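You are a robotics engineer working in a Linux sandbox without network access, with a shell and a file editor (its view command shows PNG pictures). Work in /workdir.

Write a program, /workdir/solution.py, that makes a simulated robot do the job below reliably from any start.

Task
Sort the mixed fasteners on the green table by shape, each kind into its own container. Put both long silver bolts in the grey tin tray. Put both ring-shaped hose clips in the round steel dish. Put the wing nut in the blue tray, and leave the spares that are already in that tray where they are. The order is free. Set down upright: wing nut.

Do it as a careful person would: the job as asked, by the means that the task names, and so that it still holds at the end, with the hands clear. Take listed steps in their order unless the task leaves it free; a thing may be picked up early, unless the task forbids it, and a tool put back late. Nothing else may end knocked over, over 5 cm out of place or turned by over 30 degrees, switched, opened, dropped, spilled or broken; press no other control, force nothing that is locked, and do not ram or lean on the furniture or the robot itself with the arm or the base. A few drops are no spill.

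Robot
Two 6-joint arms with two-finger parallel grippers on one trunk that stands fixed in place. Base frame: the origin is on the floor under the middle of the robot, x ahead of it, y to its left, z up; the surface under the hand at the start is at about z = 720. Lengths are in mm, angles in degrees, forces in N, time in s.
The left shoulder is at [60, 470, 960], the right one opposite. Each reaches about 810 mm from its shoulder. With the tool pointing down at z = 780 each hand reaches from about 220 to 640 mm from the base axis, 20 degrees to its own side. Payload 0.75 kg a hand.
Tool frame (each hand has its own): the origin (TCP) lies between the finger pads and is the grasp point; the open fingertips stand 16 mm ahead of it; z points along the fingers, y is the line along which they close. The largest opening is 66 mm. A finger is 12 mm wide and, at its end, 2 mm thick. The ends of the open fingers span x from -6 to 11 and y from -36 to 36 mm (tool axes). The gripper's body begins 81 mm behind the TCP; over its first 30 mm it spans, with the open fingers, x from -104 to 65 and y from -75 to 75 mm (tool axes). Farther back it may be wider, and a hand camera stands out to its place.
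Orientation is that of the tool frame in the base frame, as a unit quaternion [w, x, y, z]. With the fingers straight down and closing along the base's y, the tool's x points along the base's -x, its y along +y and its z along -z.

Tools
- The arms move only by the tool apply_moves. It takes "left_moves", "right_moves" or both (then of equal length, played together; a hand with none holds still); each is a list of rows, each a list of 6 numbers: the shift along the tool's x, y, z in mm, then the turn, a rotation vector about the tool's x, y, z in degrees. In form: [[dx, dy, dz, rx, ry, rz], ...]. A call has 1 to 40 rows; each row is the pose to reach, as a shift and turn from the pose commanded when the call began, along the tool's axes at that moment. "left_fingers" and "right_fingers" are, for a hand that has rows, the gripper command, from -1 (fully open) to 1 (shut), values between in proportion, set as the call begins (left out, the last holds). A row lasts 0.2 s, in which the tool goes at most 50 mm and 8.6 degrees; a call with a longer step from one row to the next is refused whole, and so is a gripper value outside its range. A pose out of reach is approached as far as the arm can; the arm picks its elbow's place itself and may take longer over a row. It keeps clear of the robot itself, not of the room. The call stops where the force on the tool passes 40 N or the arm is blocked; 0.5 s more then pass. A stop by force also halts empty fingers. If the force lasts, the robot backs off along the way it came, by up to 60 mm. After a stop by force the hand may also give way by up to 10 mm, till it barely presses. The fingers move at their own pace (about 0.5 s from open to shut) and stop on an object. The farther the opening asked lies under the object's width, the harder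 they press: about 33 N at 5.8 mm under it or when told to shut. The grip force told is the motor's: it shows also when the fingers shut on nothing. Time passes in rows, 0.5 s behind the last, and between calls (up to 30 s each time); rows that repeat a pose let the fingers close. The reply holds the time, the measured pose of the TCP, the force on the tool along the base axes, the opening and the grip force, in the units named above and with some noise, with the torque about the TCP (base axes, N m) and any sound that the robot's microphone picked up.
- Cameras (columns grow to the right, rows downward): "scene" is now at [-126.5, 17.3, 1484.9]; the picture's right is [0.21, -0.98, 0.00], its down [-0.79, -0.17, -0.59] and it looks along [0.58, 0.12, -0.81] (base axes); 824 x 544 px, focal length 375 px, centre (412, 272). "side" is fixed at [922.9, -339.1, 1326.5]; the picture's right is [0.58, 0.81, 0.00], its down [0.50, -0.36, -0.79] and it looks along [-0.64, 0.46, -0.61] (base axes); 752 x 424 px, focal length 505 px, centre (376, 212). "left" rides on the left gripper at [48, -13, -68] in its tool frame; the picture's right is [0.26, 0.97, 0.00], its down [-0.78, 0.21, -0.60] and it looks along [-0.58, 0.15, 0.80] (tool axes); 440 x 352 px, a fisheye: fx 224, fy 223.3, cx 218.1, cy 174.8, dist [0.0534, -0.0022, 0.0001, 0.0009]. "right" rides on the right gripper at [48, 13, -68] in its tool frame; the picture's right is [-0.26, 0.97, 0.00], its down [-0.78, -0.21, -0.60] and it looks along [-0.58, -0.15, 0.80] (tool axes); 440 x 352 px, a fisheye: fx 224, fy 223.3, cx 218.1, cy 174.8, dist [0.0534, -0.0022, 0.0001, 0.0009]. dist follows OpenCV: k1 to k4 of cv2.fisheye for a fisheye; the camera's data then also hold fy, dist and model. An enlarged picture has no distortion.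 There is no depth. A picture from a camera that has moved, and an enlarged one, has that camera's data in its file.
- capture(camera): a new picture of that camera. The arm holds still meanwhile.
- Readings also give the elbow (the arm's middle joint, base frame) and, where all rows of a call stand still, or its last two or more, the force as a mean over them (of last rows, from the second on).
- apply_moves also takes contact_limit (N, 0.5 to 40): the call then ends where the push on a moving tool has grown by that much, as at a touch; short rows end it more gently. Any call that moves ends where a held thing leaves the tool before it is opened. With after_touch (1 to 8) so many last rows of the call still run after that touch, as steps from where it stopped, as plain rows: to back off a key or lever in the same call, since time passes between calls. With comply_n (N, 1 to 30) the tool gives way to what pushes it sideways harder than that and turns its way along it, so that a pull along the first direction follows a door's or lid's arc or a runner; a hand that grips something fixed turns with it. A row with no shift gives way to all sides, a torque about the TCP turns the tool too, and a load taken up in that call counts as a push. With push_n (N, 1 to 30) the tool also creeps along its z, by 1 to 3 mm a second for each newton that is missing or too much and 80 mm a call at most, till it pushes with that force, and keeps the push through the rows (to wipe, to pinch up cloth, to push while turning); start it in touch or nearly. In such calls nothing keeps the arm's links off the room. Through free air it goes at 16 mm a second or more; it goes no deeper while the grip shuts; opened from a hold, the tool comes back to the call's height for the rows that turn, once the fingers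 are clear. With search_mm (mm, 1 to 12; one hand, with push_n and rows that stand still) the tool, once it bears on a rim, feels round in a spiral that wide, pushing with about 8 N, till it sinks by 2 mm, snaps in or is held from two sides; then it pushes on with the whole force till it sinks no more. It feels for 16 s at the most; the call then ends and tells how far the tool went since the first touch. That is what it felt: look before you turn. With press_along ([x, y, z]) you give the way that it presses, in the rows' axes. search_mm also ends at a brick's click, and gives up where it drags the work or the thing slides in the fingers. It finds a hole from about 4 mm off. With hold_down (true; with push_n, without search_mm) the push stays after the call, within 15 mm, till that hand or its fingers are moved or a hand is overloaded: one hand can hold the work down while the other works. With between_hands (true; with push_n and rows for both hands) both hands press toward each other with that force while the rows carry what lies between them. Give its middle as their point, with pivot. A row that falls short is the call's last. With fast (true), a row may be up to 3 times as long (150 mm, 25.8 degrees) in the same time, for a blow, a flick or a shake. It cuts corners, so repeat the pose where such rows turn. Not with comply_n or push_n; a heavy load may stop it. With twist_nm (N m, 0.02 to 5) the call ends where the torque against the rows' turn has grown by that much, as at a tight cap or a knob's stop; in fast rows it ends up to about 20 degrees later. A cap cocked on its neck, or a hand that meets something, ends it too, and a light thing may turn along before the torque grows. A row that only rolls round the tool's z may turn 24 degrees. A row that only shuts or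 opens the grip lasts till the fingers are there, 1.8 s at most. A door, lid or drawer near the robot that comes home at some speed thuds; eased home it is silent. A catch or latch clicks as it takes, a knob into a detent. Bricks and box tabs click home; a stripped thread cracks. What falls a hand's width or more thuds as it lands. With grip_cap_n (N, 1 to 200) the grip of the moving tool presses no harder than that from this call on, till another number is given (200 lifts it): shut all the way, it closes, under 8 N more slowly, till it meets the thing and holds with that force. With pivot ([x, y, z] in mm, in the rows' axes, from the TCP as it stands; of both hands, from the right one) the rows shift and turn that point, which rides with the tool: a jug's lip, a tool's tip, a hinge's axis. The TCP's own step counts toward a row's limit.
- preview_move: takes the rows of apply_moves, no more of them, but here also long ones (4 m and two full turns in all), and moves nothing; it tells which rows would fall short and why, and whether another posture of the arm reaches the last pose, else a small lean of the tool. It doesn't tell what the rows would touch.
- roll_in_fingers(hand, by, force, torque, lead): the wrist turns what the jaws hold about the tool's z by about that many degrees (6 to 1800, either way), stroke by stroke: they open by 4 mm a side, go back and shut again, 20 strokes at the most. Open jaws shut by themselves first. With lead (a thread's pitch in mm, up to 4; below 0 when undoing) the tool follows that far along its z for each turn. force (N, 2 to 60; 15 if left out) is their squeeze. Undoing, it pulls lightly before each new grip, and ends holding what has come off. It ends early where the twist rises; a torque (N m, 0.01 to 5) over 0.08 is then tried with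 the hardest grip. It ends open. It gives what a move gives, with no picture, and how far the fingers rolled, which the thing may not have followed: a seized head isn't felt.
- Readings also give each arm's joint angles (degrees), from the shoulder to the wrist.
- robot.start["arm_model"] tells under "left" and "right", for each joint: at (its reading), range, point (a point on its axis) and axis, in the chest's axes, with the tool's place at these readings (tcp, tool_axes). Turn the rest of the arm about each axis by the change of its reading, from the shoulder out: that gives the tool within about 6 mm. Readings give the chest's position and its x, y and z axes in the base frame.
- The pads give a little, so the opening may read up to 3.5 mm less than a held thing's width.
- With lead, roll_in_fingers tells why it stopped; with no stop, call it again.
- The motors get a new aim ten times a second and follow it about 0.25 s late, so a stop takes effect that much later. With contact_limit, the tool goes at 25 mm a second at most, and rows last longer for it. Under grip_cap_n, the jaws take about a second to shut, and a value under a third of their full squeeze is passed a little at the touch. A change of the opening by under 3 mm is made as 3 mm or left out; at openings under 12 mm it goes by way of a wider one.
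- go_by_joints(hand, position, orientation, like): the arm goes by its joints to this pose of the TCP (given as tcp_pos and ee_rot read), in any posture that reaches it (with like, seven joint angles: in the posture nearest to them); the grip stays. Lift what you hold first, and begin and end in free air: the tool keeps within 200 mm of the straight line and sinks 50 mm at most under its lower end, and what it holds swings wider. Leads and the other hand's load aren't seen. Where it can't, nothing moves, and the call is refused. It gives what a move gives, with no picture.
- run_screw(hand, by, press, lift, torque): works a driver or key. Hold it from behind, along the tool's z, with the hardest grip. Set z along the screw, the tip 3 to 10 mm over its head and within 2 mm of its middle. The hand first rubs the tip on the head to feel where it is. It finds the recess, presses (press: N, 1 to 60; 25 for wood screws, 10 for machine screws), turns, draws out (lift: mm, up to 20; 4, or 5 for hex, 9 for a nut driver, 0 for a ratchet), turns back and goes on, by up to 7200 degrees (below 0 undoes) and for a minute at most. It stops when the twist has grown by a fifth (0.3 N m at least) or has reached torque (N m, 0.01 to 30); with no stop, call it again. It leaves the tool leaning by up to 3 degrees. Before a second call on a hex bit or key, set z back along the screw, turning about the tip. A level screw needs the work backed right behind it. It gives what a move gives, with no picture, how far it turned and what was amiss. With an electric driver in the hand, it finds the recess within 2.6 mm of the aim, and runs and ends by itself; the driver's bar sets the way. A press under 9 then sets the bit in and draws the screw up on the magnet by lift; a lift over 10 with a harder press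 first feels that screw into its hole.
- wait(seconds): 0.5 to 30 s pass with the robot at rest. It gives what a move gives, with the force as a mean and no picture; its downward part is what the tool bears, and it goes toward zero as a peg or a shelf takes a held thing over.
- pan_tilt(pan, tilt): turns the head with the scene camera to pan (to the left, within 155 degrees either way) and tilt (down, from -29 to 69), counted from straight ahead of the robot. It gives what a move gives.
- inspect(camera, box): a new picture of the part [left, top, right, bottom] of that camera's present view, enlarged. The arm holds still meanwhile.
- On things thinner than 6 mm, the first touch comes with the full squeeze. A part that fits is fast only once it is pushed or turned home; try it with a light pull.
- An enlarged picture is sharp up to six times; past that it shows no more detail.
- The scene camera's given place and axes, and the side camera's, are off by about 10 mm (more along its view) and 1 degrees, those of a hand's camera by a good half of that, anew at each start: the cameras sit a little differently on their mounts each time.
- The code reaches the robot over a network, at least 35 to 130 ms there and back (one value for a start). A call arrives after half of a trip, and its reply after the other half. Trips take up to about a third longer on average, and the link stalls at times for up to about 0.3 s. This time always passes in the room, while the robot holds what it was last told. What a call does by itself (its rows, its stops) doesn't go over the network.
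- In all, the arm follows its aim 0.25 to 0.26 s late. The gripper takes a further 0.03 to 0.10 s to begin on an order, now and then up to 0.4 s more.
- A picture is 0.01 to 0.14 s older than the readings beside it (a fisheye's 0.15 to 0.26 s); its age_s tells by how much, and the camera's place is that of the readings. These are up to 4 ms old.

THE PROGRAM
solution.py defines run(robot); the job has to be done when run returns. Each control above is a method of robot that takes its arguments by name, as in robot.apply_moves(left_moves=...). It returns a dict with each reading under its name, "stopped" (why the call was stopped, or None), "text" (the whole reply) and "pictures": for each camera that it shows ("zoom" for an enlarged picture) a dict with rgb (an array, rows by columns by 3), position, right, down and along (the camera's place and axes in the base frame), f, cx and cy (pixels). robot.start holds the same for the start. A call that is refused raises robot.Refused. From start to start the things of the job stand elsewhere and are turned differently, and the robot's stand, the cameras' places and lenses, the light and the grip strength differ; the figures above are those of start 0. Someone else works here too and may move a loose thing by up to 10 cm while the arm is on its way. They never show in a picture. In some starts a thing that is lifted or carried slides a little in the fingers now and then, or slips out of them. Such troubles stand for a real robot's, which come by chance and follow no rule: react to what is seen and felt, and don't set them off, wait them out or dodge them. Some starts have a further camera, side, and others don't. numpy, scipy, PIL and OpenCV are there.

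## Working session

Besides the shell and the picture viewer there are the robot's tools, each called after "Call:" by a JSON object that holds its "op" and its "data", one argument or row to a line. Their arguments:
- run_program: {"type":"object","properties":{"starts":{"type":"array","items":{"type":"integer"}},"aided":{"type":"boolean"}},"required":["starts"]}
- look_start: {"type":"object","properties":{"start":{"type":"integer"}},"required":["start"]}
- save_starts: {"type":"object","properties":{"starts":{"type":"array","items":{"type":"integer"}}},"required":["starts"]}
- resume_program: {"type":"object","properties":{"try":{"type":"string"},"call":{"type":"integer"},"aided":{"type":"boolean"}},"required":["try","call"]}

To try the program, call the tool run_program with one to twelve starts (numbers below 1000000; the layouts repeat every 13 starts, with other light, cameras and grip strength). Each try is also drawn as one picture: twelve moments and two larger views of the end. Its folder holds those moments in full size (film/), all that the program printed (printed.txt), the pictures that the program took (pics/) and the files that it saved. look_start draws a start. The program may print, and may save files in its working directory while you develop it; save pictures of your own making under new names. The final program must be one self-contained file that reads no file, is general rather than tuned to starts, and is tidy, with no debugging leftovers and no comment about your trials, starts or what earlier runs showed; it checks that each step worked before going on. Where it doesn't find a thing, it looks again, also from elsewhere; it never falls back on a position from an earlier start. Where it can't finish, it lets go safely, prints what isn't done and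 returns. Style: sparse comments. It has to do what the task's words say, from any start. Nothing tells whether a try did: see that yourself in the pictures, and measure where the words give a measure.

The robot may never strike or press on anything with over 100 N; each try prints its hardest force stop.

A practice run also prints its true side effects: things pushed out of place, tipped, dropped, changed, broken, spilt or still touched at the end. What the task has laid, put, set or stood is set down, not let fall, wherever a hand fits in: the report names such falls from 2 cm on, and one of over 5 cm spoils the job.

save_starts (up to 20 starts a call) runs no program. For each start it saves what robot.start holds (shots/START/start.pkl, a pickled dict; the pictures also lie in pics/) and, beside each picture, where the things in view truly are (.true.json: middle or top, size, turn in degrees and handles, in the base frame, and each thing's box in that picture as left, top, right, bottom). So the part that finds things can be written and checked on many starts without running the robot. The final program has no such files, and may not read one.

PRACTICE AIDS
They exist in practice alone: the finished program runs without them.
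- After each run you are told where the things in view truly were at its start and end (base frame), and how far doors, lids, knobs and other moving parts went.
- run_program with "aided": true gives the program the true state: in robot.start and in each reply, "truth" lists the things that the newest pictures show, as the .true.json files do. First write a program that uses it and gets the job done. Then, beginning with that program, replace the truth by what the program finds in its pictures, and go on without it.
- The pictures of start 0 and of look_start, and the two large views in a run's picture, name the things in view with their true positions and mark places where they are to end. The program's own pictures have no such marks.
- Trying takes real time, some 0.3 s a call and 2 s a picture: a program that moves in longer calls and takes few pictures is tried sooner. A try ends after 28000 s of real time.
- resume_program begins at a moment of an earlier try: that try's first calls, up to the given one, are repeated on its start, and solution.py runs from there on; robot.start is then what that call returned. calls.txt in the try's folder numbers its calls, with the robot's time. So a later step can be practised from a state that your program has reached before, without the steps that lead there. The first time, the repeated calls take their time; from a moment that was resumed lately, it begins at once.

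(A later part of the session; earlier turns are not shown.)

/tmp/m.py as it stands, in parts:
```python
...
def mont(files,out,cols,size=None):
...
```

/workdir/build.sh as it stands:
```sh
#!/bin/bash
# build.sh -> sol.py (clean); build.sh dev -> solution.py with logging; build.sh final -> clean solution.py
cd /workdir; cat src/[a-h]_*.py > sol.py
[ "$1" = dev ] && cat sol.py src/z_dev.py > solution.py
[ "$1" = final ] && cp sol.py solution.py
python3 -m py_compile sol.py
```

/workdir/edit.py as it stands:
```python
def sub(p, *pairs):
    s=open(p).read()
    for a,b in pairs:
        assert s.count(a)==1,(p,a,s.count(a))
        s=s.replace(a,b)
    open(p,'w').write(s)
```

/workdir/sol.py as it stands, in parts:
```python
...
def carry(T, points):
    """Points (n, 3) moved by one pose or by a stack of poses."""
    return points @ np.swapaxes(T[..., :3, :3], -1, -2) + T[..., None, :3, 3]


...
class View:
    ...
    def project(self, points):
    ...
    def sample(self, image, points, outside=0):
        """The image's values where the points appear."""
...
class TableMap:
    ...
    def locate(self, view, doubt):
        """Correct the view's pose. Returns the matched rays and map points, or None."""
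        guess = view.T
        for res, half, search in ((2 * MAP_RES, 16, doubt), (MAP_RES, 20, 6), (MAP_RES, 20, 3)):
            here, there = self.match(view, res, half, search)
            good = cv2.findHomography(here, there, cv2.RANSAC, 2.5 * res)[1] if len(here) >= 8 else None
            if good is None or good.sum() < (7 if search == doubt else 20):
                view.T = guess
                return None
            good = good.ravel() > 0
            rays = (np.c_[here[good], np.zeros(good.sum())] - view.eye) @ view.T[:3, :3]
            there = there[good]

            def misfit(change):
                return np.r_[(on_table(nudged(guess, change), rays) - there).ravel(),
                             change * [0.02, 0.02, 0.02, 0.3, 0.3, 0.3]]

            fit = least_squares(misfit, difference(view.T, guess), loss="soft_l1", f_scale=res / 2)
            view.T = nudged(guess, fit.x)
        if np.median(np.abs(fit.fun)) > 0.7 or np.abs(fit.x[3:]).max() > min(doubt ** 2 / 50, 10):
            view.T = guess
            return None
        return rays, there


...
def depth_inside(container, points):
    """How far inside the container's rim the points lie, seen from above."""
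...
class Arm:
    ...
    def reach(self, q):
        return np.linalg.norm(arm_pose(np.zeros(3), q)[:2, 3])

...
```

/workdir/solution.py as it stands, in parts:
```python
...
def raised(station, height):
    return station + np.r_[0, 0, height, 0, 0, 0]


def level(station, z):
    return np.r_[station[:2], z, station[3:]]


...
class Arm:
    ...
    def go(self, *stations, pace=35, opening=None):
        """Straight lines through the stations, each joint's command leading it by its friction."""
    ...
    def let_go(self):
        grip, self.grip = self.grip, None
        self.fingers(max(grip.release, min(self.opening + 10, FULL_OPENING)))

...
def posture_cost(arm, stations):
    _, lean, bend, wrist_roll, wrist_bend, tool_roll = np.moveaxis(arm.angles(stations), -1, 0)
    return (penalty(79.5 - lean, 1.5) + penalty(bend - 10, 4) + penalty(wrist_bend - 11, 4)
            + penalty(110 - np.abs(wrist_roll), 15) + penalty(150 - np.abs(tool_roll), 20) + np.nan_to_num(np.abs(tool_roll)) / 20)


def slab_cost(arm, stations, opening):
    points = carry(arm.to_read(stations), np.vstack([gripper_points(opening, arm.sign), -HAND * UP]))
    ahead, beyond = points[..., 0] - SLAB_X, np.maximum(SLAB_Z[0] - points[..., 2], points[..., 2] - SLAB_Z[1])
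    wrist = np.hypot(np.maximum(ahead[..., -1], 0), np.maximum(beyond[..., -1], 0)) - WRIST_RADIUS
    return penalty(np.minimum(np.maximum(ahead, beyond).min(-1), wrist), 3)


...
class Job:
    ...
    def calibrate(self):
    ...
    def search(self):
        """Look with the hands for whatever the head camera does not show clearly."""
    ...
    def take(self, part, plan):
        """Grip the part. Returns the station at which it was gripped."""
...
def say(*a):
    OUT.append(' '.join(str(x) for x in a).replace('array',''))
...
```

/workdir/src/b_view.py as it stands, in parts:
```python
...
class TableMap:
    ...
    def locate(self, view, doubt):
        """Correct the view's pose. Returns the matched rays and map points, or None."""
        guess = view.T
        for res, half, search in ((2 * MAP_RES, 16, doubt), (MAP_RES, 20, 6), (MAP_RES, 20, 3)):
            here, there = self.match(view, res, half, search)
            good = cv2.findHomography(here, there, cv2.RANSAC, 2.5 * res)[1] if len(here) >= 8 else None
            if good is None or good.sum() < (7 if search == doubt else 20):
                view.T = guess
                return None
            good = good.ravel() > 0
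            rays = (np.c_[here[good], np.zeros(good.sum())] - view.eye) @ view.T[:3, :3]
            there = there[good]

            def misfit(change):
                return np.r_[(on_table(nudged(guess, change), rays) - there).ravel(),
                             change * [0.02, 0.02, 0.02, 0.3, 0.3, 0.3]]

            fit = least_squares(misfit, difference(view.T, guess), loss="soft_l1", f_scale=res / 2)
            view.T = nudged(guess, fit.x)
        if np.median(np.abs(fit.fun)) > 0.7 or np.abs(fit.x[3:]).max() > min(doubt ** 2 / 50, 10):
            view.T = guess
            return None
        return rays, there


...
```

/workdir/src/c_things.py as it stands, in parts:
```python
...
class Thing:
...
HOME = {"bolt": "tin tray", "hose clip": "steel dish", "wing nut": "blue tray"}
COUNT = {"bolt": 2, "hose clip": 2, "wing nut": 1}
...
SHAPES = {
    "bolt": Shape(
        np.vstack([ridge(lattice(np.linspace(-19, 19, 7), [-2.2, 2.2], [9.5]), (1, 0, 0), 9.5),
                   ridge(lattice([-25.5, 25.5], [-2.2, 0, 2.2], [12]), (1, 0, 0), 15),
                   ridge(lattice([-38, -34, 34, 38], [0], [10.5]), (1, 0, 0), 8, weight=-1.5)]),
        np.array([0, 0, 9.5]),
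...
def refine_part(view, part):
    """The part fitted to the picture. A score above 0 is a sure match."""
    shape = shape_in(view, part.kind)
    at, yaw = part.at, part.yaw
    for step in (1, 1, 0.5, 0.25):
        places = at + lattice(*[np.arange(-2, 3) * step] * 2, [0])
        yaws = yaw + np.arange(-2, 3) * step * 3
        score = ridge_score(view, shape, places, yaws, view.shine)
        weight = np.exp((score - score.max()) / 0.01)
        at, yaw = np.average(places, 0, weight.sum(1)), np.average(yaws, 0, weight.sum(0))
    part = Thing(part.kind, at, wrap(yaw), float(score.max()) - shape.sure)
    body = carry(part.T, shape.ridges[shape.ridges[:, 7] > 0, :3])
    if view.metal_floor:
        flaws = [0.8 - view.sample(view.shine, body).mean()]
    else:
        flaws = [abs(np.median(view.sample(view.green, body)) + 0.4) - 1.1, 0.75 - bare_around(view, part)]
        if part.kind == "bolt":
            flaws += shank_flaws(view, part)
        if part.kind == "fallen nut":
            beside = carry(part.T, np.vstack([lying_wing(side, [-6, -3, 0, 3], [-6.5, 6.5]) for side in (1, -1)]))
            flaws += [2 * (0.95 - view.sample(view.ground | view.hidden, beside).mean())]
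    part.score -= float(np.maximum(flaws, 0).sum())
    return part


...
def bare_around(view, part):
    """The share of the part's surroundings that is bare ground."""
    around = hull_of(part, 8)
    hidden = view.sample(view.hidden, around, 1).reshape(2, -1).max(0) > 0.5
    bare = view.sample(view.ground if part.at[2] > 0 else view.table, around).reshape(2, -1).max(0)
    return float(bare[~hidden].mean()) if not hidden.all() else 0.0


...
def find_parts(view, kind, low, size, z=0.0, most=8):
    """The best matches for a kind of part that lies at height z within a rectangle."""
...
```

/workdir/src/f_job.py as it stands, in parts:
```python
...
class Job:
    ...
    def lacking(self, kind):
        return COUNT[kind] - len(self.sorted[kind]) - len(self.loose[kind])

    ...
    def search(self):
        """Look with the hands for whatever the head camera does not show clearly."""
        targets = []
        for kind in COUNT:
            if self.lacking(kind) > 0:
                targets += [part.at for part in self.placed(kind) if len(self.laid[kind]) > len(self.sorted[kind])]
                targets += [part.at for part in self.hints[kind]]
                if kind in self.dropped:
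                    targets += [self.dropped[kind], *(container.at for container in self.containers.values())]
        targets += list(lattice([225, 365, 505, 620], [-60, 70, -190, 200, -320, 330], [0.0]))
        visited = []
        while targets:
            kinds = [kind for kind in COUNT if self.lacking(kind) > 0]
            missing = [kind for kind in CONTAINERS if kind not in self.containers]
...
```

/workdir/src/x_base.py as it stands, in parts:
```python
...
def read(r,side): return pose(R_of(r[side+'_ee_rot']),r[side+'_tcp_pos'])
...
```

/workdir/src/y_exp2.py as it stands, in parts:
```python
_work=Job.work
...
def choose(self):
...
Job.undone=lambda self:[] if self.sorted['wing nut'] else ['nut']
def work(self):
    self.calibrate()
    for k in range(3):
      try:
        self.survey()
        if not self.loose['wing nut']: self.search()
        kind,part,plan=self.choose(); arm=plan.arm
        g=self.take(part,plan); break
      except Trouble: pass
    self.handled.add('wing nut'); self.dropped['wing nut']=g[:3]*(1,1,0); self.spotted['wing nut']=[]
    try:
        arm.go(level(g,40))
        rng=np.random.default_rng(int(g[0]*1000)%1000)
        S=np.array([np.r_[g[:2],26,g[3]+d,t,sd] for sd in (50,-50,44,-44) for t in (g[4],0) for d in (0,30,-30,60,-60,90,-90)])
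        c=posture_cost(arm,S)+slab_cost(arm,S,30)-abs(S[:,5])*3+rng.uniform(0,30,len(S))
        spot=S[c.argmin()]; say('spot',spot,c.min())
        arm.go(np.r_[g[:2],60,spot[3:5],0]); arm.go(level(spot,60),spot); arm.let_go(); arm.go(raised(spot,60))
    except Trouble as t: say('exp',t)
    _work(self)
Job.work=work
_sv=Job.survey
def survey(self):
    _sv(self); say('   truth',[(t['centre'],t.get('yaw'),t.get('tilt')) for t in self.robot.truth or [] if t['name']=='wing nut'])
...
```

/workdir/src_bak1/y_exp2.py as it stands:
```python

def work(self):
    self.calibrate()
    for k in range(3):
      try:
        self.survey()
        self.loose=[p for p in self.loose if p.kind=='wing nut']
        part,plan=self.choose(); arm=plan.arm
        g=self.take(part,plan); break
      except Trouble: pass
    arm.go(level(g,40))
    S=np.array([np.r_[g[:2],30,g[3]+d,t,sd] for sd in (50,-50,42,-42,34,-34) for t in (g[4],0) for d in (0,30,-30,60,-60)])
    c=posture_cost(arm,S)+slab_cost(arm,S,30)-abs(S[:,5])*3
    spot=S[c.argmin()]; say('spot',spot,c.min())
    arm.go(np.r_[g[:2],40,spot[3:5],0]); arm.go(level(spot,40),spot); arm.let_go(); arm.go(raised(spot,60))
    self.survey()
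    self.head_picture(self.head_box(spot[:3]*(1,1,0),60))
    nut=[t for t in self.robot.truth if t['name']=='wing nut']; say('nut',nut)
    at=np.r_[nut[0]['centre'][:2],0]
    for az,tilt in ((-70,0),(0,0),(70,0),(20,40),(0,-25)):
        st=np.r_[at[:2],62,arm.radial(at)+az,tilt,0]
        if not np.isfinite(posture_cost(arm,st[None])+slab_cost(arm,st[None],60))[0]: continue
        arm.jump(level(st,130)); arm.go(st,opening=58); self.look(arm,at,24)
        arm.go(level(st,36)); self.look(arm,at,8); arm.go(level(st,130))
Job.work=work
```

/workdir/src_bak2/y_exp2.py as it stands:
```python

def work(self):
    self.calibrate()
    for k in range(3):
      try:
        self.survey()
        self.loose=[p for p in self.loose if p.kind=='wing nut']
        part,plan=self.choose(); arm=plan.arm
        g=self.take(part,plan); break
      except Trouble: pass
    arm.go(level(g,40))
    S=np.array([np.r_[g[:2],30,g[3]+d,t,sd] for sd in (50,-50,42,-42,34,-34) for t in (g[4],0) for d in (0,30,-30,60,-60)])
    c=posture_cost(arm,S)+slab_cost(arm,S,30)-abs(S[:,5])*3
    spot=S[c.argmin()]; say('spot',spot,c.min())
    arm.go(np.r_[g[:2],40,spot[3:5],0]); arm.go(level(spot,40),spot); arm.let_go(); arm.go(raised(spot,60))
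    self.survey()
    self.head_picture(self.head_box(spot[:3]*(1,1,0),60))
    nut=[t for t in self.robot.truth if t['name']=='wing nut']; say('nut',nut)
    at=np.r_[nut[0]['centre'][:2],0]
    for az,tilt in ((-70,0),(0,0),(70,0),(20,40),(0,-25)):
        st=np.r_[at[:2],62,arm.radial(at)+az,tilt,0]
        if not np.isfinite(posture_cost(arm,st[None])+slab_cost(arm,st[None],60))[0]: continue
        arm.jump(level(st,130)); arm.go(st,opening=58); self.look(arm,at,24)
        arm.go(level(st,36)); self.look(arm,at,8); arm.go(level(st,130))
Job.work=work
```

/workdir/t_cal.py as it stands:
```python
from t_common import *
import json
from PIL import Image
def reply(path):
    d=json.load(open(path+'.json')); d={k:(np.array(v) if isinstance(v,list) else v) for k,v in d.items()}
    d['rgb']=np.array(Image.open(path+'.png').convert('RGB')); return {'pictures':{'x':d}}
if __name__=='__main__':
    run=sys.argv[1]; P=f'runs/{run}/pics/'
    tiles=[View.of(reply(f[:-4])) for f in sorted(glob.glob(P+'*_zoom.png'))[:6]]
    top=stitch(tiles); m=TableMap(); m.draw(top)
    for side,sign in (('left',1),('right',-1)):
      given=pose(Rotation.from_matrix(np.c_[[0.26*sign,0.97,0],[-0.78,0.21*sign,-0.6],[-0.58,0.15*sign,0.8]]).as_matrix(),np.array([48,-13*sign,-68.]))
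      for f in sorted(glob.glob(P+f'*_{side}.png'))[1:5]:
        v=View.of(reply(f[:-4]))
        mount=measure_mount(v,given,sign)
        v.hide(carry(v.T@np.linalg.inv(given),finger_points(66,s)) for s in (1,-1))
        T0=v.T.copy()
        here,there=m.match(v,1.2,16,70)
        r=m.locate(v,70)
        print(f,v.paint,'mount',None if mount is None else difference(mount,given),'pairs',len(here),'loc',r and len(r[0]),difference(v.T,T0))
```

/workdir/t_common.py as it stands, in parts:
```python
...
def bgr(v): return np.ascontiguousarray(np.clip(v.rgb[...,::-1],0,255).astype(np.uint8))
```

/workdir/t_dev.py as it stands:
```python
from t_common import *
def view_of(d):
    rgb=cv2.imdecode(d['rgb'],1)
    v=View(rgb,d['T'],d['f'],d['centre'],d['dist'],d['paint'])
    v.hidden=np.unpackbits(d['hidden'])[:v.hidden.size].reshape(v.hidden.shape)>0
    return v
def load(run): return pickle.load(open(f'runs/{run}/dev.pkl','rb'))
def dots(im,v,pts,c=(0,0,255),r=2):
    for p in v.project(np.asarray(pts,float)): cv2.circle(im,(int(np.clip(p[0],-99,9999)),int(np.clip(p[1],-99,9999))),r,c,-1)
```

View /workdir/v/a.png

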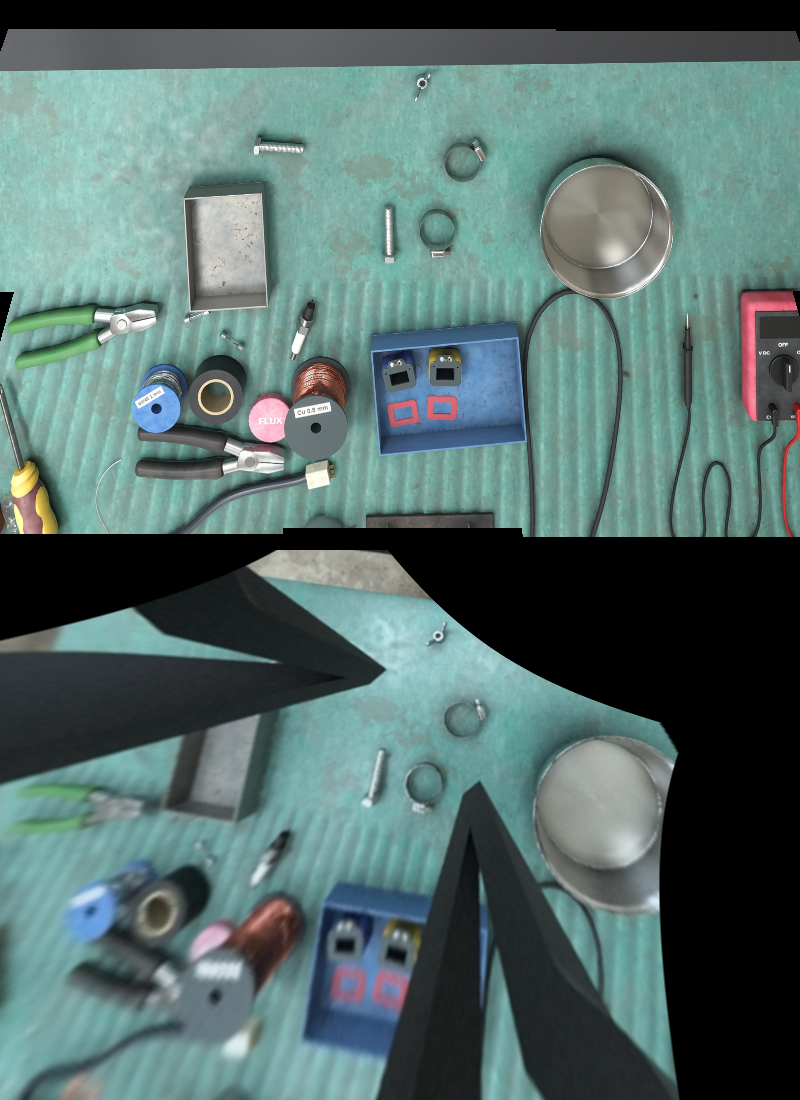

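```bash
cd /workdir && sed -e 's/min(doubt \*\* 2 \/ 50, 10)/min(doubt ** 2 \/ 50, 30)/' -i sol.py && python3 t_cal.py 022_start47; grep -h '^cal' runs/*/dev.txt | tail -40
```

```text
runs/022_start47/pics/014_left.png (0.16634750366210938, -0.011090517044067383) mount [-6.8  5.5 -0.1 -0.1  0.  -0. ] pairs 306 loc 595 [ 5.4  6.   8.8 -4.2  4.9 10.4]
runs/022_start47/pics/018_left.png (0.16347980499267578, -0.0110321044921875) mount [-7.   5.4  0.3 -0.1  0.  -0. ] pairs 225 loc 479 [ 7.7  4.9  9.4 -3.7  5.6 10.1]
runs/022_start47/pics/021_left.png (0.16481733322143555, -0.012338638305664062) mount [-6.9  4.9 -0.1 -0.5  0.  -0. ] pairs 308 loc 523 [ 2.7  4.9  5.2 -4.7  4.5 10.4]
runs/022_start47/pics/025_left.png (0.17455720901489258, -0.01294708251953125) mount [-6.9  5.4 -0.2 -0.   0.  -0.1] pairs 219 loc 573 [ 7.8  7.2  9.4 -4.   4.5 11.3]
cal [(([ 0.6, -4.1,  1.4, -1.3, -0.2, -0.3]), ([ 6.4,  5.9, -8.7])), (([ 3.9, -1.6,  3.7,  2.7,  3. , -3.5]), ([-1.5, -1.1,  5.3]))]
cal [(([ 6.8, 16.6,  2.4, -1.4,  2.3,  1.5]), ([1. , 0.6, 2. ])), (([ 5.4, 12.1,  1.1,  0.5, -0.2, -2.2]), ([  2.2,   2.7, -10.5]))]
cal [(([-2.9, -6.8,  1.2, -0.2, -1.7, -0.1]), ([-8. ,  0.1,  5. ])), (([-5. , -1.8,  2.8,  0.7,  0.5, -4.9]), ([ 6.4, 10.2, -0.2]))]
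cal [(([-11. , -14.5,   1.4,  -0. ,  -0.9,  -4.9]), ([ 4.4, -0.4,  4.9])), (([-18.1, -12.1,   0. ,   1.8,   0.3,   0.8]), ([ 3. ,  4. , -5.8]))]
cal [(([-6.9, -2.9,  0.6, -0.9, -1.2,  2.8]), ([-0.3,  2.3,  3.9])), (([-5.8,  1.9, -0.2,  0.1,  0.7,  3.2]), ([-9.4,  3.7,  7.4]))]
cal [(([ 8.5, -8.6,  0.9,  2.3, -1.9,  0.6]), ([ 2.7, -2.8, -6.3])), (([  4.7, -12.7,   0. ,  -1.1,   0.8,  -1.6]), ([-2.2, -0.8,  6.6]))]
cal [(([-2.7, -6.9,  1.3, -0.2, -1.7, -0.1]), ([-8. ,  0.1,  4.9])), (([-4.8, -2.1,  3.2,  0.7,  0.6, -4.8]), ([ 6.4, 10.2, -0.2]))]
cal [(([-12.3,  -3.3,  -0.4,   0.4,   1. ,  -0.4]), ([-3.7,  4.1,  0.3])), (([-14.8,  -9.2,   0.9,   0.3,   2.2,  -4.3]), ([-4.3,  1.6, -0.5]))]
cal [(([-0.3, 11.1,  1.3, -1.2, -0.8,  0.7]), ([ 3.5,  0.3, -0.6])), (([ 7.1, 14.9,  3.4,  2.9,  2.3, -2.9]), ([-10.7,  -2.4,   9.8]))]
cal [(([-2. ,  9.8,  0.4,  0.4, -1.1, -2.4]), ([ 3.5, -0.3,  0.1])), (([ 1. , 12.1, -0.4,  1.3,  0.5,  2.9]), ([-3.8,  0.3, -5.1]))]
cal [(([ 3.9, 20.3,  2.5,  1.9,  3.7,  2.6]), ([-1.1,  2.3,  6. ])), (([ 3.8, 10.1,  0.9,  0.6,  0.5,  3.2]), ([-2.4, -3.2,  2.3]))]
cal [(([-7. , 13.8,  0.5,  1.4, -1.2,  1.5]), ([-5. ,  5.6,  4. ])), (([-5.8,  8.8,  1.1, -1.3,  0.6, -0.2]), ([-0.2,  0.8,  5.2]))]
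cal [(([-2.4, -6.9,  1.2, -0.2, -1.6, -0. ]), ([-8. ,  0.1,  4.9])), (([-4.7, -2.7,  3.1,  0.7,  0.6, -4.9]), ([ 6.4, 10.2, -0.1]))]
cal [(([-11.7,  -9.1,   0.9,  -0.1,  -0.9,  -1.5]), ([ 1.4, -1.7,  8.3])), (([-11.2,  -6.9,   2.1,   1. ,   1.6,   0.6]), ([ 3.3,  2.6, -0.5]))]
cal [(([-0.7,  7.6, -0. ,  2.1, -2.2, -3.1]), ([-7.7,  6.5, 10.6])), (([-1. , 10.5, -0.6,  1.8, -0.2, -0.3]), ([-1.4, -1.8,  4.7]))]
cal [(([-2.6,  9.6, -1.4,  3.3, -0.9, -0.3]), ([ 10.7,   4. , -10.6])), (([-6.7,  2.2,  3.8,  2.2,  3.9, -0.2]), ([ 1.9, -2.2, -1.1]))]
cal [(([-11.2, -14.7,   1.3,  -0.1,  -1. ,  -5. ]), ([ 4.4, -0.5,  5. ])), (([-18.4, -12.2,  -0. ,   1.8,   0.3,   0.8]), ([ 3. ,  4. , -5.8]))]
cal [(([ 7.1,  5.2,  5.3, -3.2,  5.6,  9.3]), ([4.1, 0.6, 0.7])), (([10.6,  2.2, -0.9, -1. , -1.9, -3.7]), ([ 1.3, -0.7,  5.2]))]
cal [(([21.6,  8.5,  2.7,  1.9,  3.3,  1.8]), ([10.2, -4.1, -5.9])), (([17.6, -2. ,  1.7, -0.1,  0.5,  2.2]), ([2.3, 4.2, 0.6]))]
cal [(([13.4,  0.4,  1.9,  1.8,  3.3,  0.9]), ([-0.3,  0.6,  5.6])), (([ 6.1, -9.1,  1.3,  0.2, -0.5,  1.2]), ([-6.7,  5.7, -0.9]))]
cal [(([10.9,  4.7,  2.8,  1.8,  4.2,  1.7]), ([-1.3, -0.2, -2.2])), (([ 6.6, -5.5,  1.4,  0.5, -0.2,  2.2]), ([-5. , -0.2,  3.9]))]
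cal [(([-1.6, -6.8,  2.5, -0.1, -1.2, -1.2]), ([ 6.1, -4.6,  0.1])), (([-0.3, -6.1,  3.4,  1.1,  2.1,  1. ]), ([-4.3,  1.9,  1.1]))]
cal [(([-2.6, -1.6,  0.5,  2.4, -2.2, -3.2]), ([ 4.1,  0.3, -2.3])), (([-4.7,  1.6, -0.8,  0.9, -0.1, -0.8]), ([ 5.2,  1.7, -3.3]))]
cal [(([11.3, 11.4, -2.1,  2.8, -0.6, -0.1]), ([-9.3,  6.1,  6. ])), (([10.5,  3. ,  4.9,  2.6,  4.5,  0.9]), ([-12.3,  -1.1,  14.8]))]
cal [(([-8.3,  7. ,  0.4,  0.7,  0.5, -1.1]), ([4.8, 3.3, 3.5])), (([-9.4,  7.6,  3.2,  1.4,  0.4, -5.1]), ([-4.9,  4.1,  1.6]))]
cal [(([-7.3, -5.7,  1. , -0.6, -1.2, -4.3]), ([-1.3,  6.5,  0.5])), (([-11. ,  -3.5,  -0.2,   1.1,   0.4,   1.2]), ([ 2.6, -1.5, -0.1]))]
cal [(([10. , -6.4,  1.6, -0.9, -0.6,  2.4]), ([ 4.4,  0.2, -0.3])), (([ 9.6, -3. ,  1. ,  0.3,  1.1,  3.1]), ([-6.1,  2.5,  2.9]))]
cal [(([-12.8,   5.1,   1. ,   1.3,  -1.6,   1.3]), ([ 2.3,  8.7, -0.5])), (([-11.9,   1.2,  -0.1,  -2. ,   0.2,  -0.9]), ([-2.4,  2. ,  8.1]))]
cal [(([-7.4, 13.6,  0.5,  1.5, -1.2,  1.6]), ([-5. ,  5.7,  4. ])), (([-6.1,  9.4,  0.9, -1.3,  0.7, -0.2]), ([-0.2,  0.8,  5.2]))]
cal [(([ 6. ,  8.7,  0.2, -0.4, -0.1, -1.4]), ([-6.3,  3.7, 12. ])), (([ 5.3,  9.6,  3.4,  0.9,  0.3, -5.5]), ([ 5.5,  4.1, -4.3]))]
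cal [(([ 4.9,  7.1, -0.3,  2. ,  0.6,  1. ]), ([-5. , -0. ,  4.4])), (([ 6.2,  1.6,  1.6, -0.7,  1.5, -4.1]), ([ 3.2,  4.9, -2.5]))]
cal [(([  2.8, -14. ,   0.3,  -1.7,  -0.7,  -1.3]), ([-8.1,  3.2,  8.8])), (([  2. , -10.6,   3.1,   2.9,   2.8,  -4.3]), ([0.4, 1.7, 3.8]))]
cal [(([17.4, 10.5,  2.3, -1.2,  2.9,  1.8]), ([ 12.6,  -0.1, -11.1])), (([18.7,  6.3,  1. ,  0.7, -0.2, -1.7]), ([ 0.3, -3.8, -3.6]))]
cal [(([ -9.8, -13.1,   0.2,   0.2,  -1.1,   0.2]), ([-10.6,   2.3,  12. ])), (([-11.4,  -8.7,   2.5,   1.3,   0.8,  -4.3]), ([ 2.5, -3.9,  5.1]))]
cal [(([-2. , -7.5,  0.2,  0.7, -1.5, -3.7]), ([-3.4,  0.2, -1.7])), (([-6.2, -4.5, -0.6,  1.1,  0.8,  1.3]), ([-4.4,  0.5,  2.6]))]
cal [(([ 6.4,  8.4,  0.2, -0.3, -0.1, -1.4]), ([-6.3,  3.7, 12. ])), (([ 5.3,  9.3,  3.4,  0.9,  0.4, -5.5]), ([ 5.5,  4.2, -4.3]))]
cal [(([  2.6, -13.8,   0.2,  -1.7,  -0.8,  -1.3]), ([-8.1,  3.2,  8.9])), (([  2. , -10.6,   2.8,   3. ,   2.8,  -4.3]), ([0.3, 1.7, 3.8]))]
cal [(([17.9, 10.8,  2.9, -1.2,  3. ,  1.8]), ([ 12.6,  -0.1, -11. ])), (([18. ,  6.6,  1.2,  0.7, -0.4, -1.7]), ([ 0.3, -3.8, -3.6]))]
cal [(([ -9.8, -13.2,   0. ,   0.2,  -1.1,   0.2]), ([-10.6,   2.3,  12. ])), (([-11.4,  -8.7,   2.5,   1.2,   0.8,  -4.3]), ([ 2.5, -3.9,  5.1]))]
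cal [(([-21.7,  -7. ,   1.2,  -1.6,  -1.1,   2.5]), ([ 3. , -5.9, -3.6])), (([-19.7,  -2.9,  -0.4,   0.2,   0.2,   3.3]), ([2.3, 3.8, 5.1]))]
```

```bash
cd /workdir && sed -e 's/min(doubt \*\* 2 \/ 50, 10)/min(doubt ** 2 \/ 50, 20)/' -i src/b_view.py && ./build.sh && cat t_tops.py t_fallen.py && cut -c1-260 runs/022_start42/dev.txt | tail -22; python3 t_tops.py 022_start42 590 -20 110
```

```text
from t_dev import *
# t_tops.py run x y half [indices]: crops of the surveys
run=sys.argv[1]; c=np.array([float(a) for a in sys.argv[2:4]]); h=float(sys.argv[4])
T=[e for e in load(run) if e[0]=='top']; idx=[int(a) for a in sys.argv[5:]] or range(len(T))
ims=[]
for i in idx:
    v=view_of(T[i][1]); g=plane(c-h,(2*h,2*h),2*h/330,5)
    ims.append(np.clip(v.sample(v.rgb,g),0,255).astype(np.uint8)[::-1,::-1,::-1])
mont(ims,'v/tops.png',4)
from t_dev import *
for run in sys.argv[1:]:
    for e in load(run):
        if e[0]=='top':
            v=view_of(e[1]); low,size=FIELD_LOW,FIELD_SIZE; tag='top '
        elif e[0]!="look": continue
        else:
            if e[5] is None: continue
            v=view_of(e[2]); low,size=e[5][:2]-50,(100,100); tag='z%3.0f'%v.eye[2]
        r={k:find_parts(v,k,low,size,most=2) for k in ('wing nut','fallen nut')}
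        if tag=='top ' or any(l and l[0].score>-0.2 for l in r.values()):
            print(run,tag,'  '.join('%s %s'%(k[:4],' '.join('(%.1f %.1f %.0f %.2f)'%(*p.at[:2],p.yaw,p.score) for p in l if p.score>-.3)) for k,l in r.items()))
   fingers 66.0 ->66.0 [ 337.7 -133.8  164.9]
cal [(([17.9, 10.8,  2.9, -1.2,  3. ,  1.8]), ([ 12.6,  -0.1, -11. ])), (([18. ,  6.6,  1.2,  0.7, -0.4, -1.7]), ([ 0.3, -3.8, -3.6]))]
survey 24 t23 [('bolt', ([ 289., -178.]), 0.15), ('bolt', ([418., -44.]), 0.12), ('hose', ([316., 163.]), 0.35), ('hose', ([298.,  11.]), 0.32)] in [] [([ 449., -286.]), ([455., 175.]), ([622., -11.])]
   truth [([234.0, -110.0, 730.0], -5.0, 0)]
   fingers 66.0 ->66.0 [ 246.5 -118.7  125.8]
   look 27 z130 err [-6.2 -1.4 -5.3] dfix [ 0.4 -0.9 -0.8 -0.1  0.3 -0.1] w66.0
 searched [('bolt', ([ 289., -178.]), 0.15), ('bolt', ([418., -44.]), 0.12), ('hose', ([316., 163.]), 0.35), ('hose', ([298.,  11.]), 0.32), ('wing', ([ 254., -105.]), 0.27)] in []
 plan wing nut right 82 [ 254. -105.   10.  175.   34.   12.] [591. -26.  11.  40.  34.   0.] wing nut [36. 36.]
   look 30 z62 err [-2.6 -4.3  0.7] dfix [ 2.2  1.3 -1.7 -1.  -0.2  0. ] w30.9
   look 32 z30 err [ 0.6  2.  -2.5] dfix [ 0.7  0.  -0.2 -0.1  0.2 -0.1] w30.9
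   look 36 z10 err [0.4 0.3 1.7] dfix [ 0.2 -0.3 -0.2 -0.   0.2  0.1] w30.9
   fingers 0 ->11.6 [ 258.  -104.9   11.8]
spot [ 257.2 -105.    26.   145.3   34.    50. ] -138.89008099728
   fingers 21.4 ->21.4 [ 258.  -104.2   25.8]
survey 50 t64 [('bolt', ([ 288., -178.]), 0.15), ('bolt', ([418., -44.]), 0.12), ('hose', ([316., 163.]), 0.35), ('hose', ([298.,  11.]), 0.32), ('fall', ([604., -49.]), 0.01)] in [] [([ 449., -286.]), ([455., 175.]), ([622., -11.])]
   truth [([237.0, -109.0, 726.0], -56.0, 90)]
 searched [('bolt', ([ 288., -178.]), 0.15), ('bolt', ([418., -44.]), 0.12), ('hose', ([316., 163.]), 0.35), ('hose', ([298.,  11.]), 0.32), ('fall', ([604., -49.]), 0.01)] in []
survey 56 t64 [('bolt', ([ 289., -177.]), 0.15), ('bolt', ([418., -44.]), 0.12), ('hose', ([316., 163.]), 0.35), ('hose', ([298.,  11.]), 0.32), ('fall', ([604., -49.]), 0.01)] in [] [([ 449., -286.]), ([455., 175.]), ([622., -11.])]
   truth [([237.0, -109.0, 726.0], -56.0, 90)]
 searched [('bolt', ([ 289., -177.]), 0.15), ('bolt', ([418., -44.]), 0.12), ('hose', ([316., 163.]), 0.35), ('hose', ([298.,  11.]), 0.32), ('fall', ([604., -49.]), 0.01)] in []
>> Not done: nut
real 120
```

View /workdir/v/tops.png

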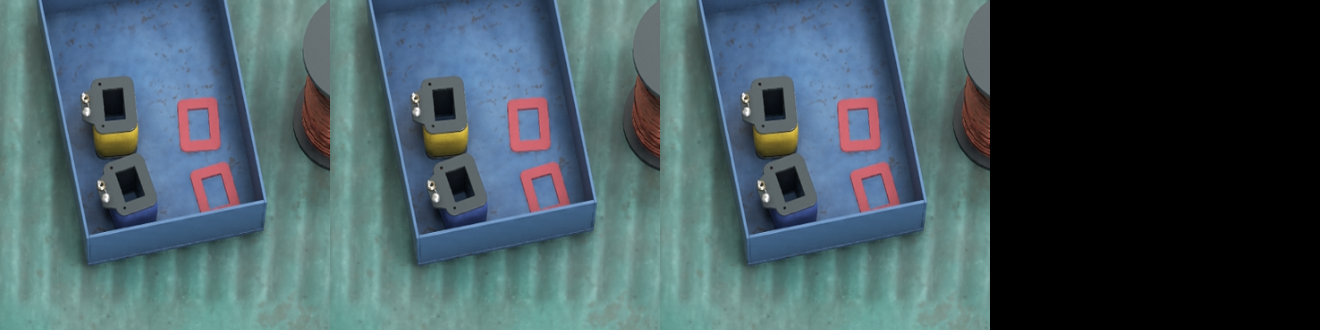

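```bash
cd /workdir && cat > /tmp/e.py <<'EOF'
import sys; sys.path.insert(0,'/workdir')
from edit import sub
sub('src/c_things.py',
('''        flaws = [abs(np.median(view.sample(view.green, body)) + 0.4) - 1.1, 0.75 - bare_around(view, part)]
''','''        green = view.sample(view.green, body)
        flaws = [abs(np.median(green) + 0.4) - 1.1, np.mean(green < -1.8) - 0.15, 0.75 - bare_around(view, part)]
'''))
sub('src/f_job.py',
('''        """Look with the hands for whatever the head camera does not show clearly."""
        targets = []
        for kind in COUNT:
            if self.lacking(kind) > 0:
''','''        """Look with the hands for whatever the head camera does not show clearly, or shows out of reach."""
        targets = []
        for kind in COUNT:
            if HOME[kind] in self.containers:
                targets += [part.at for part in self.loose[kind]]
                self.missed += self.loose[kind]
                self.loose[kind], self.spotted[kind] = [], []
            if self.lacking(kind) > 0:
'''))
EOF
python3 /tmp/e.py && ./build.sh && cat > t_red.py <<'EOF'
from t_dev import *
for run in sys.argv[1:]:
    T=[e for e in load(run) if e[0]=='top']
    for e in T[-1:]:
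        v=view_of(e[1]); home=Thing(**e[2]['blue tray'])
        for k in SHAPES:
            ps=find_parts(v,k,home.at[:2]-100,(200,200),2,most=3)
            out=[]
            for p in ps:
                body=carry(p.T,SHAPES[k].ridges[SHAPES[k].ridges[:,7]>0,:3]); g=v.sample(v.green,body)
                if p.score>-0.2: out.append('(%.0f %.0f %.2f red %.2f med %.1f)'%(*p.at[:2],p.score,np.mean(g<-1.8),np.median(g)))
            if out: print(run,k,*out)
EOF
python3 t_red.py $(cd runs; ls -d 019* 020* 021* 022* | grep -v 022_start47)
```

```text
019_start100 wing nut (634 213 0.17 red 0.00 med -0.2)
019_start102 wing nut (614 166 -0.04 red 0.00 med -0.0)
019_start103 wing nut (601 114 0.08 red 0.00 med -0.1) (608 179 -0.19 red 0.00 med 0.1)
019_start103 fallen nut (639 95 -0.06 red 0.00 med 0.0)
019_start104 wing nut (583 114 0.06 red 0.00 med -0.1) (564 159 -0.09 red 0.00 med 0.1)
019_start104 fallen nut (697 168 -0.08 red 0.00 med 0.1)Traceback (most recent call last):
  File "/workdir/t_red.py", line 3, in <module>
    T=[e for e in load(run) if e[0]=='top']
                  ~~~~^^^^^
  File "/workdir/t_dev.py", line 7, in load
    def load(run): return pickle.load(open(f'runs/{run}/dev.pkl','rb'))
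                                      ~~~~^^^^^^^^^^^^^^^^^^^^^^^^^^^^
FileNotFoundError: [Errno 2] No such file or directory: 'runs/019_start105/dev.pkl'
```

```bash
cd /workdir && python3 t_red.py $(cd runs; ls 019*/dev.pkl 020*/dev.pkl 021*/dev.pkl 022*/dev.pkl | xargs -n1 dirname| grep -v 022_start47)
```

```text
019_start100 wing nut (634 213 0.17 red 0.00 med -0.2)
019_start102 wing nut (614 166 -0.04 red 0.00 med -0.0)
019_start103 wing nut (601 114 0.08 red 0.00 med -0.1) (608 179 -0.19 red 0.00 med 0.1)
019_start103 fallen nut (639 95 -0.06 red 0.00 med 0.0)
019_start104 wing nut (583 114 0.06 red 0.00 med -0.1) (564 159 -0.09 red 0.00 med 0.1)
019_start104 fallen nut (697 168 -0.08 red 0.00 med 0.1)
019_start109 wing nut (542 44 0.16 red 0.00 med -0.1) (523 92 -0.07 red 0.00 med -0.1)
019_start110 wing nut (585 101 0.10 red 0.00 med -0.1)
019_start110 fallen nut (697 61 0.09 red 0.00 med -0.0) (666 92 0.08 red 0.00 med -0.0)
019_start111 wing nut (627 165 0.14 red 0.00 med -0.1) (572 147 -0.11 red 0.00 med 0.0)
019_start111 fallen nut (556 81 -0.05 red 0.00 med -0.1)
020_start33 wing nut (630 173 0.12 red 0.00 med 0.1) (577 156 -0.18 red 0.00 med 0.1)
021_start39 wing nut (595 119 0.03 red 0.00 med -0.0) (580 162 -0.08 red 0.00 med -0.0)
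021_start39 fallen nut (712 169 -0.09 red 0.00 med 0.2)
021_start40 wing nut (605 79 0.18 red 0.00 med -0.1)
021_start41 bolt (500 13 0.01 red 0.00 med -0.0)
021_start41 wing nut (589 113 0.14 red 0.00 med -0.1)
021_start42 wing nut (593 -25 0.17 red 0.00 med -0.0)
021_start42 fallen nut (603 -48 -0.01 red 0.00 med 0.0) (566 -72 -0.17 red 0.00 med 0.0)
021_start43 wing nut (616 48 0.04 red 0.00 med -0.1)
021_start43 fallen nut (565 32 -0.02 red 0.00 med 0.0)
021_start44 wing nut (544 42 0.11 red 0.00 med -0.1) (528 91 -0.09 red 0.00 med 0.0)
021_start44 fallen nut (557 46 -0.18 red 0.00 med -0.1)
022_start39 wing nut (600 110 0.07 red 0.00 med -0.0) (580 162 -0.10 red 0.00 med 0.0)
022_start39 fallen nut (712 168 -0.10 red 0.00 med 0.2)
022_start41 bolt (500 13 0.01 red 0.00 med -0.0)
022_start41 wing nut (589 110 0.15 red 0.00 med -0.1)
022_start42 fallen nut (604 -49 0.00 red 0.00 med 0.0)
022_start43 wing nut (617 49 0.05 red 0.00 med -0.1)
022_start43 fallen nut (564 33 -0.04 red 0.00 med -0.0)
022_start45 wing nut (549 102 0.02 red 0.00 med -0.0)
022_start45 fallen nut (665 64 0.02 red 0.00 med 0.1) (635 93 -0.00 red 0.00 med 0.1)
```

```bash
cd /workdir && cat > t_red2.py <<'EOF'
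from t_dev import *
ims=[]
for run in sys.argv[1:]:
    T=[e for e in load(run) if e[0]=='top']
    e=T[-1]
    v=view_of(e[1]); home=Thing(**e[2]['blue tray'])
    for k in ('wing nut','fallen nut'):
        for p in find_parts(v,k,home.at[:2]-100,(200,200),2,most=3):
            if p.score<-0.1 or depth_inside(home,p.at)<5: continue
            im=bgr(v); uv=v.project(p.at).astype(int); big=cv2.resize(im[uv[1]-55:uv[1]+55,uv[0]-55:uv[0]+55],None,fx=2,fy=2)
            body=carry(p.T,SHAPES[k].ridges[SHAPES[k].ridges[:,7]>0,:3])
            for q in (v.project(body)-uv+55)*2: cv2.circle(big,(int(q[0]),int(q[1])),1,(0,255,255),-1)
            cv2.putText(big,'%s %s %.2f'%(run[-3:],k[:4],p.score),(2,12),0,.45,(255,255,255)); ims.append(big)
mont(ims,'v/a.png',6)
EOF
python3 t_red2.py 019_start102 019_start103 019_start104 019_start109 019_start110 021_start39 022_start42 022_start43 022_start45
```

```text
(no output)
```

View /workdir/v/a.png

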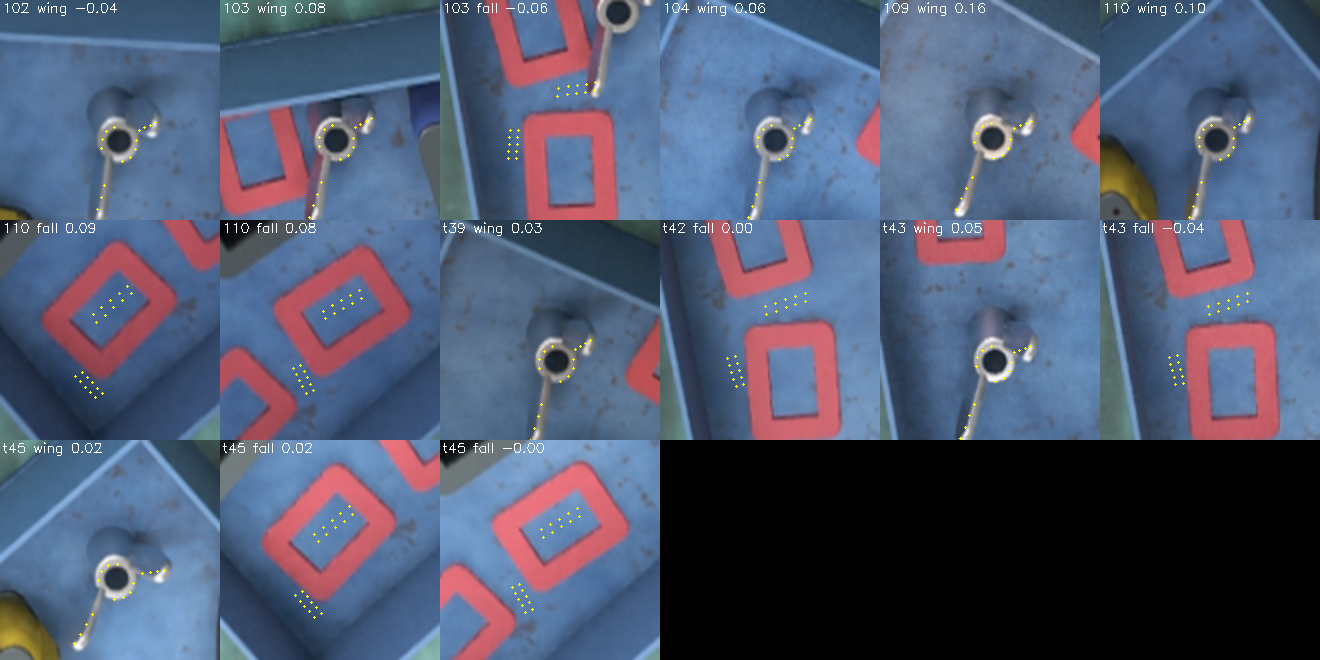

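```bash
cd /workdir && cat > /tmp/e.py <<'EOF'
import sys; sys.path.insert(0,'/workdir')
from edit import sub
sub('src/c_things.py',
('''        green = view.sample(view.green, body)
        flaws = [abs(np.median(green) + 0.4) - 1.1, np.mean(green < -1.8) - 0.15, 0.75 - bare_around(view, part)]
''','''        green, blue = (np.median(view.sample(colour, body)) for colour in (view.green, view.blue))
        flaws = [abs(green + 0.4) - 1.1, 3 * (blue - 0.22), 0.75 - bare_around(view, part)]
'''))
EOF
python3 /tmp/e.py && sed -i 's/g=v.sample(v.green,body)/g=v.sample(v.blue,body)/; s/red %.2f med %.1f)/%.0f med %.2f)/' t_red.py && python3 t_red.py $(cd runs; ls 019*/dev.pkl 020*/dev.pkl 021*/dev.pkl 022*/dev.pkl | xargs -n1 dirname| grep -v 022_start47) | head -60; ./build.sh
```

```text
019_start100 wing nut (634 213 0.17 0 med 0.12)
019_start102 wing nut (614 166 -0.04 0 med 0.12)
019_start103 wing nut (601 114 0.08 0 med 0.08) (608 179 -0.19 0 med 0.11)
019_start103 fallen nut (639 95 -0.06 0 med 0.35)
019_start104 wing nut (583 114 0.06 0 med 0.09) (564 159 -0.09 0 med 0.30)
019_start104 fallen nut (697 168 -0.08 0 med 0.08)
019_start109 wing nut (542 44 0.16 0 med 0.10) (523 92 -0.07 0 med 0.30)
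019_start110 wing nut (585 101 0.10 0 med 0.06)
019_start110 fallen nut (697 61 0.09 0 med 0.38) (666 92 0.08 0 med 0.37)
019_start111 wing nut (627 165 0.14 0 med 0.10) (572 147 -0.11 0 med 0.30)
019_start111 fallen nut (556 81 -0.05 0 med 0.32)
020_start33 wing nut (630 173 0.12 0 med 0.09) (577 156 -0.18 0 med 0.29)
021_start39 wing nut (595 119 0.03 0 med 0.12) (580 162 -0.08 0 med 0.32)
021_start39 fallen nut (712 169 -0.09 0 med 0.09)
021_start40 wing nut (605 79 0.18 0 med 0.04)
021_start41 bolt (500 13 0.01 0 med 0.03)
021_start41 wing nut (589 113 0.14 0 med 0.08)
021_start42 wing nut (593 -25 0.17 0 med 0.07)
021_start42 fallen nut (603 -48 -0.01 0 med 0.32) (566 -72 -0.17 0 med 0.29)
021_start43 wing nut (616 48 0.04 0 med 0.08)
021_start43 fallen nut (565 32 -0.02 0 med 0.33)
021_start44 wing nut (544 42 0.11 0 med 0.08) (528 91 -0.09 0 med 0.30)
021_start44 fallen nut (557 46 -0.18 0 med 0.16)
022_start39 wing nut (600 110 0.07 0 med 0.12) (580 162 -0.10 0 med 0.32)
022_start39 fallen nut (712 168 -0.10 0 med 0.09)
022_start41 bolt (500 13 0.01 0 med 0.03)
022_start41 wing nut (589 110 0.15 0 med 0.08)
022_start42 fallen nut (604 -49 0.00 0 med 0.34)
022_start43 wing nut (617 49 0.05 0 med 0.08)
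022_start43 fallen nut (564 33 -0.04 0 med 0.33)
022_start45 wing nut (549 102 0.02 0 med 0.12)
022_start45 fallen nut (665 64 0.02 0 med 0.36) (635 93 -0.00 0 med 0.33)
```

```bash
cd /workdir && python3 - <<'EOF'
s=open('src/y_exp2.py').read()
a=s.index('def work(self):'); b=s.index('Job.work=work')
s=s[:a]+'''def work(self):
    self.calibrate()
    for k in range(6):
      try:
        self.survey()
        if any(t.get('tilt',0)>45 for t in self.robot.truth or [] if t['name']=='wing nut'): break
        if not self.loose['wing nut']: self.search()
        kind,part,plan=self.choose(); arm=plan.arm
        if part.kind!='wing nut': break
        g=self.take(part,plan)
        self.handled.add('wing nut'); self.dropped['wing nut']=g[:3]*(1,1,0); self.spotted['wing nut']=[]
        arm.go(level(g,40))
        rng=np.random.default_rng(int(g[0]*1000)%1000)
        S=np.array([np.r_[g[:2],42,g[3]+d,t,sd] for sd in (60,-60,54,-54) for t in (g[4],0) for d in (0,30,-30,60,-60,90,-90)])
        c=posture_cost(arm,S)+slab_cost(arm,S,30)-abs(S[:,5])*3+rng.uniform(0,30,len(S))
        spot=S[c.argmin()]; say('spot',spot,c.min())
        arm.go(np.r_[g[:2],70,spot[3:5],0]); arm.go(level(spot,70),spot); arm.let_go(); arm.go(raised(spot,60))
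      except Trouble as t: say('exp',t)
    self.failures=[]
    _work(self)
'''+s[b:]
open('src/y_exp2.py','w').write(s)
EOF
./build.sh dev; cat src/y_exp2.py >> solution.py
```

```text
(no output)
```

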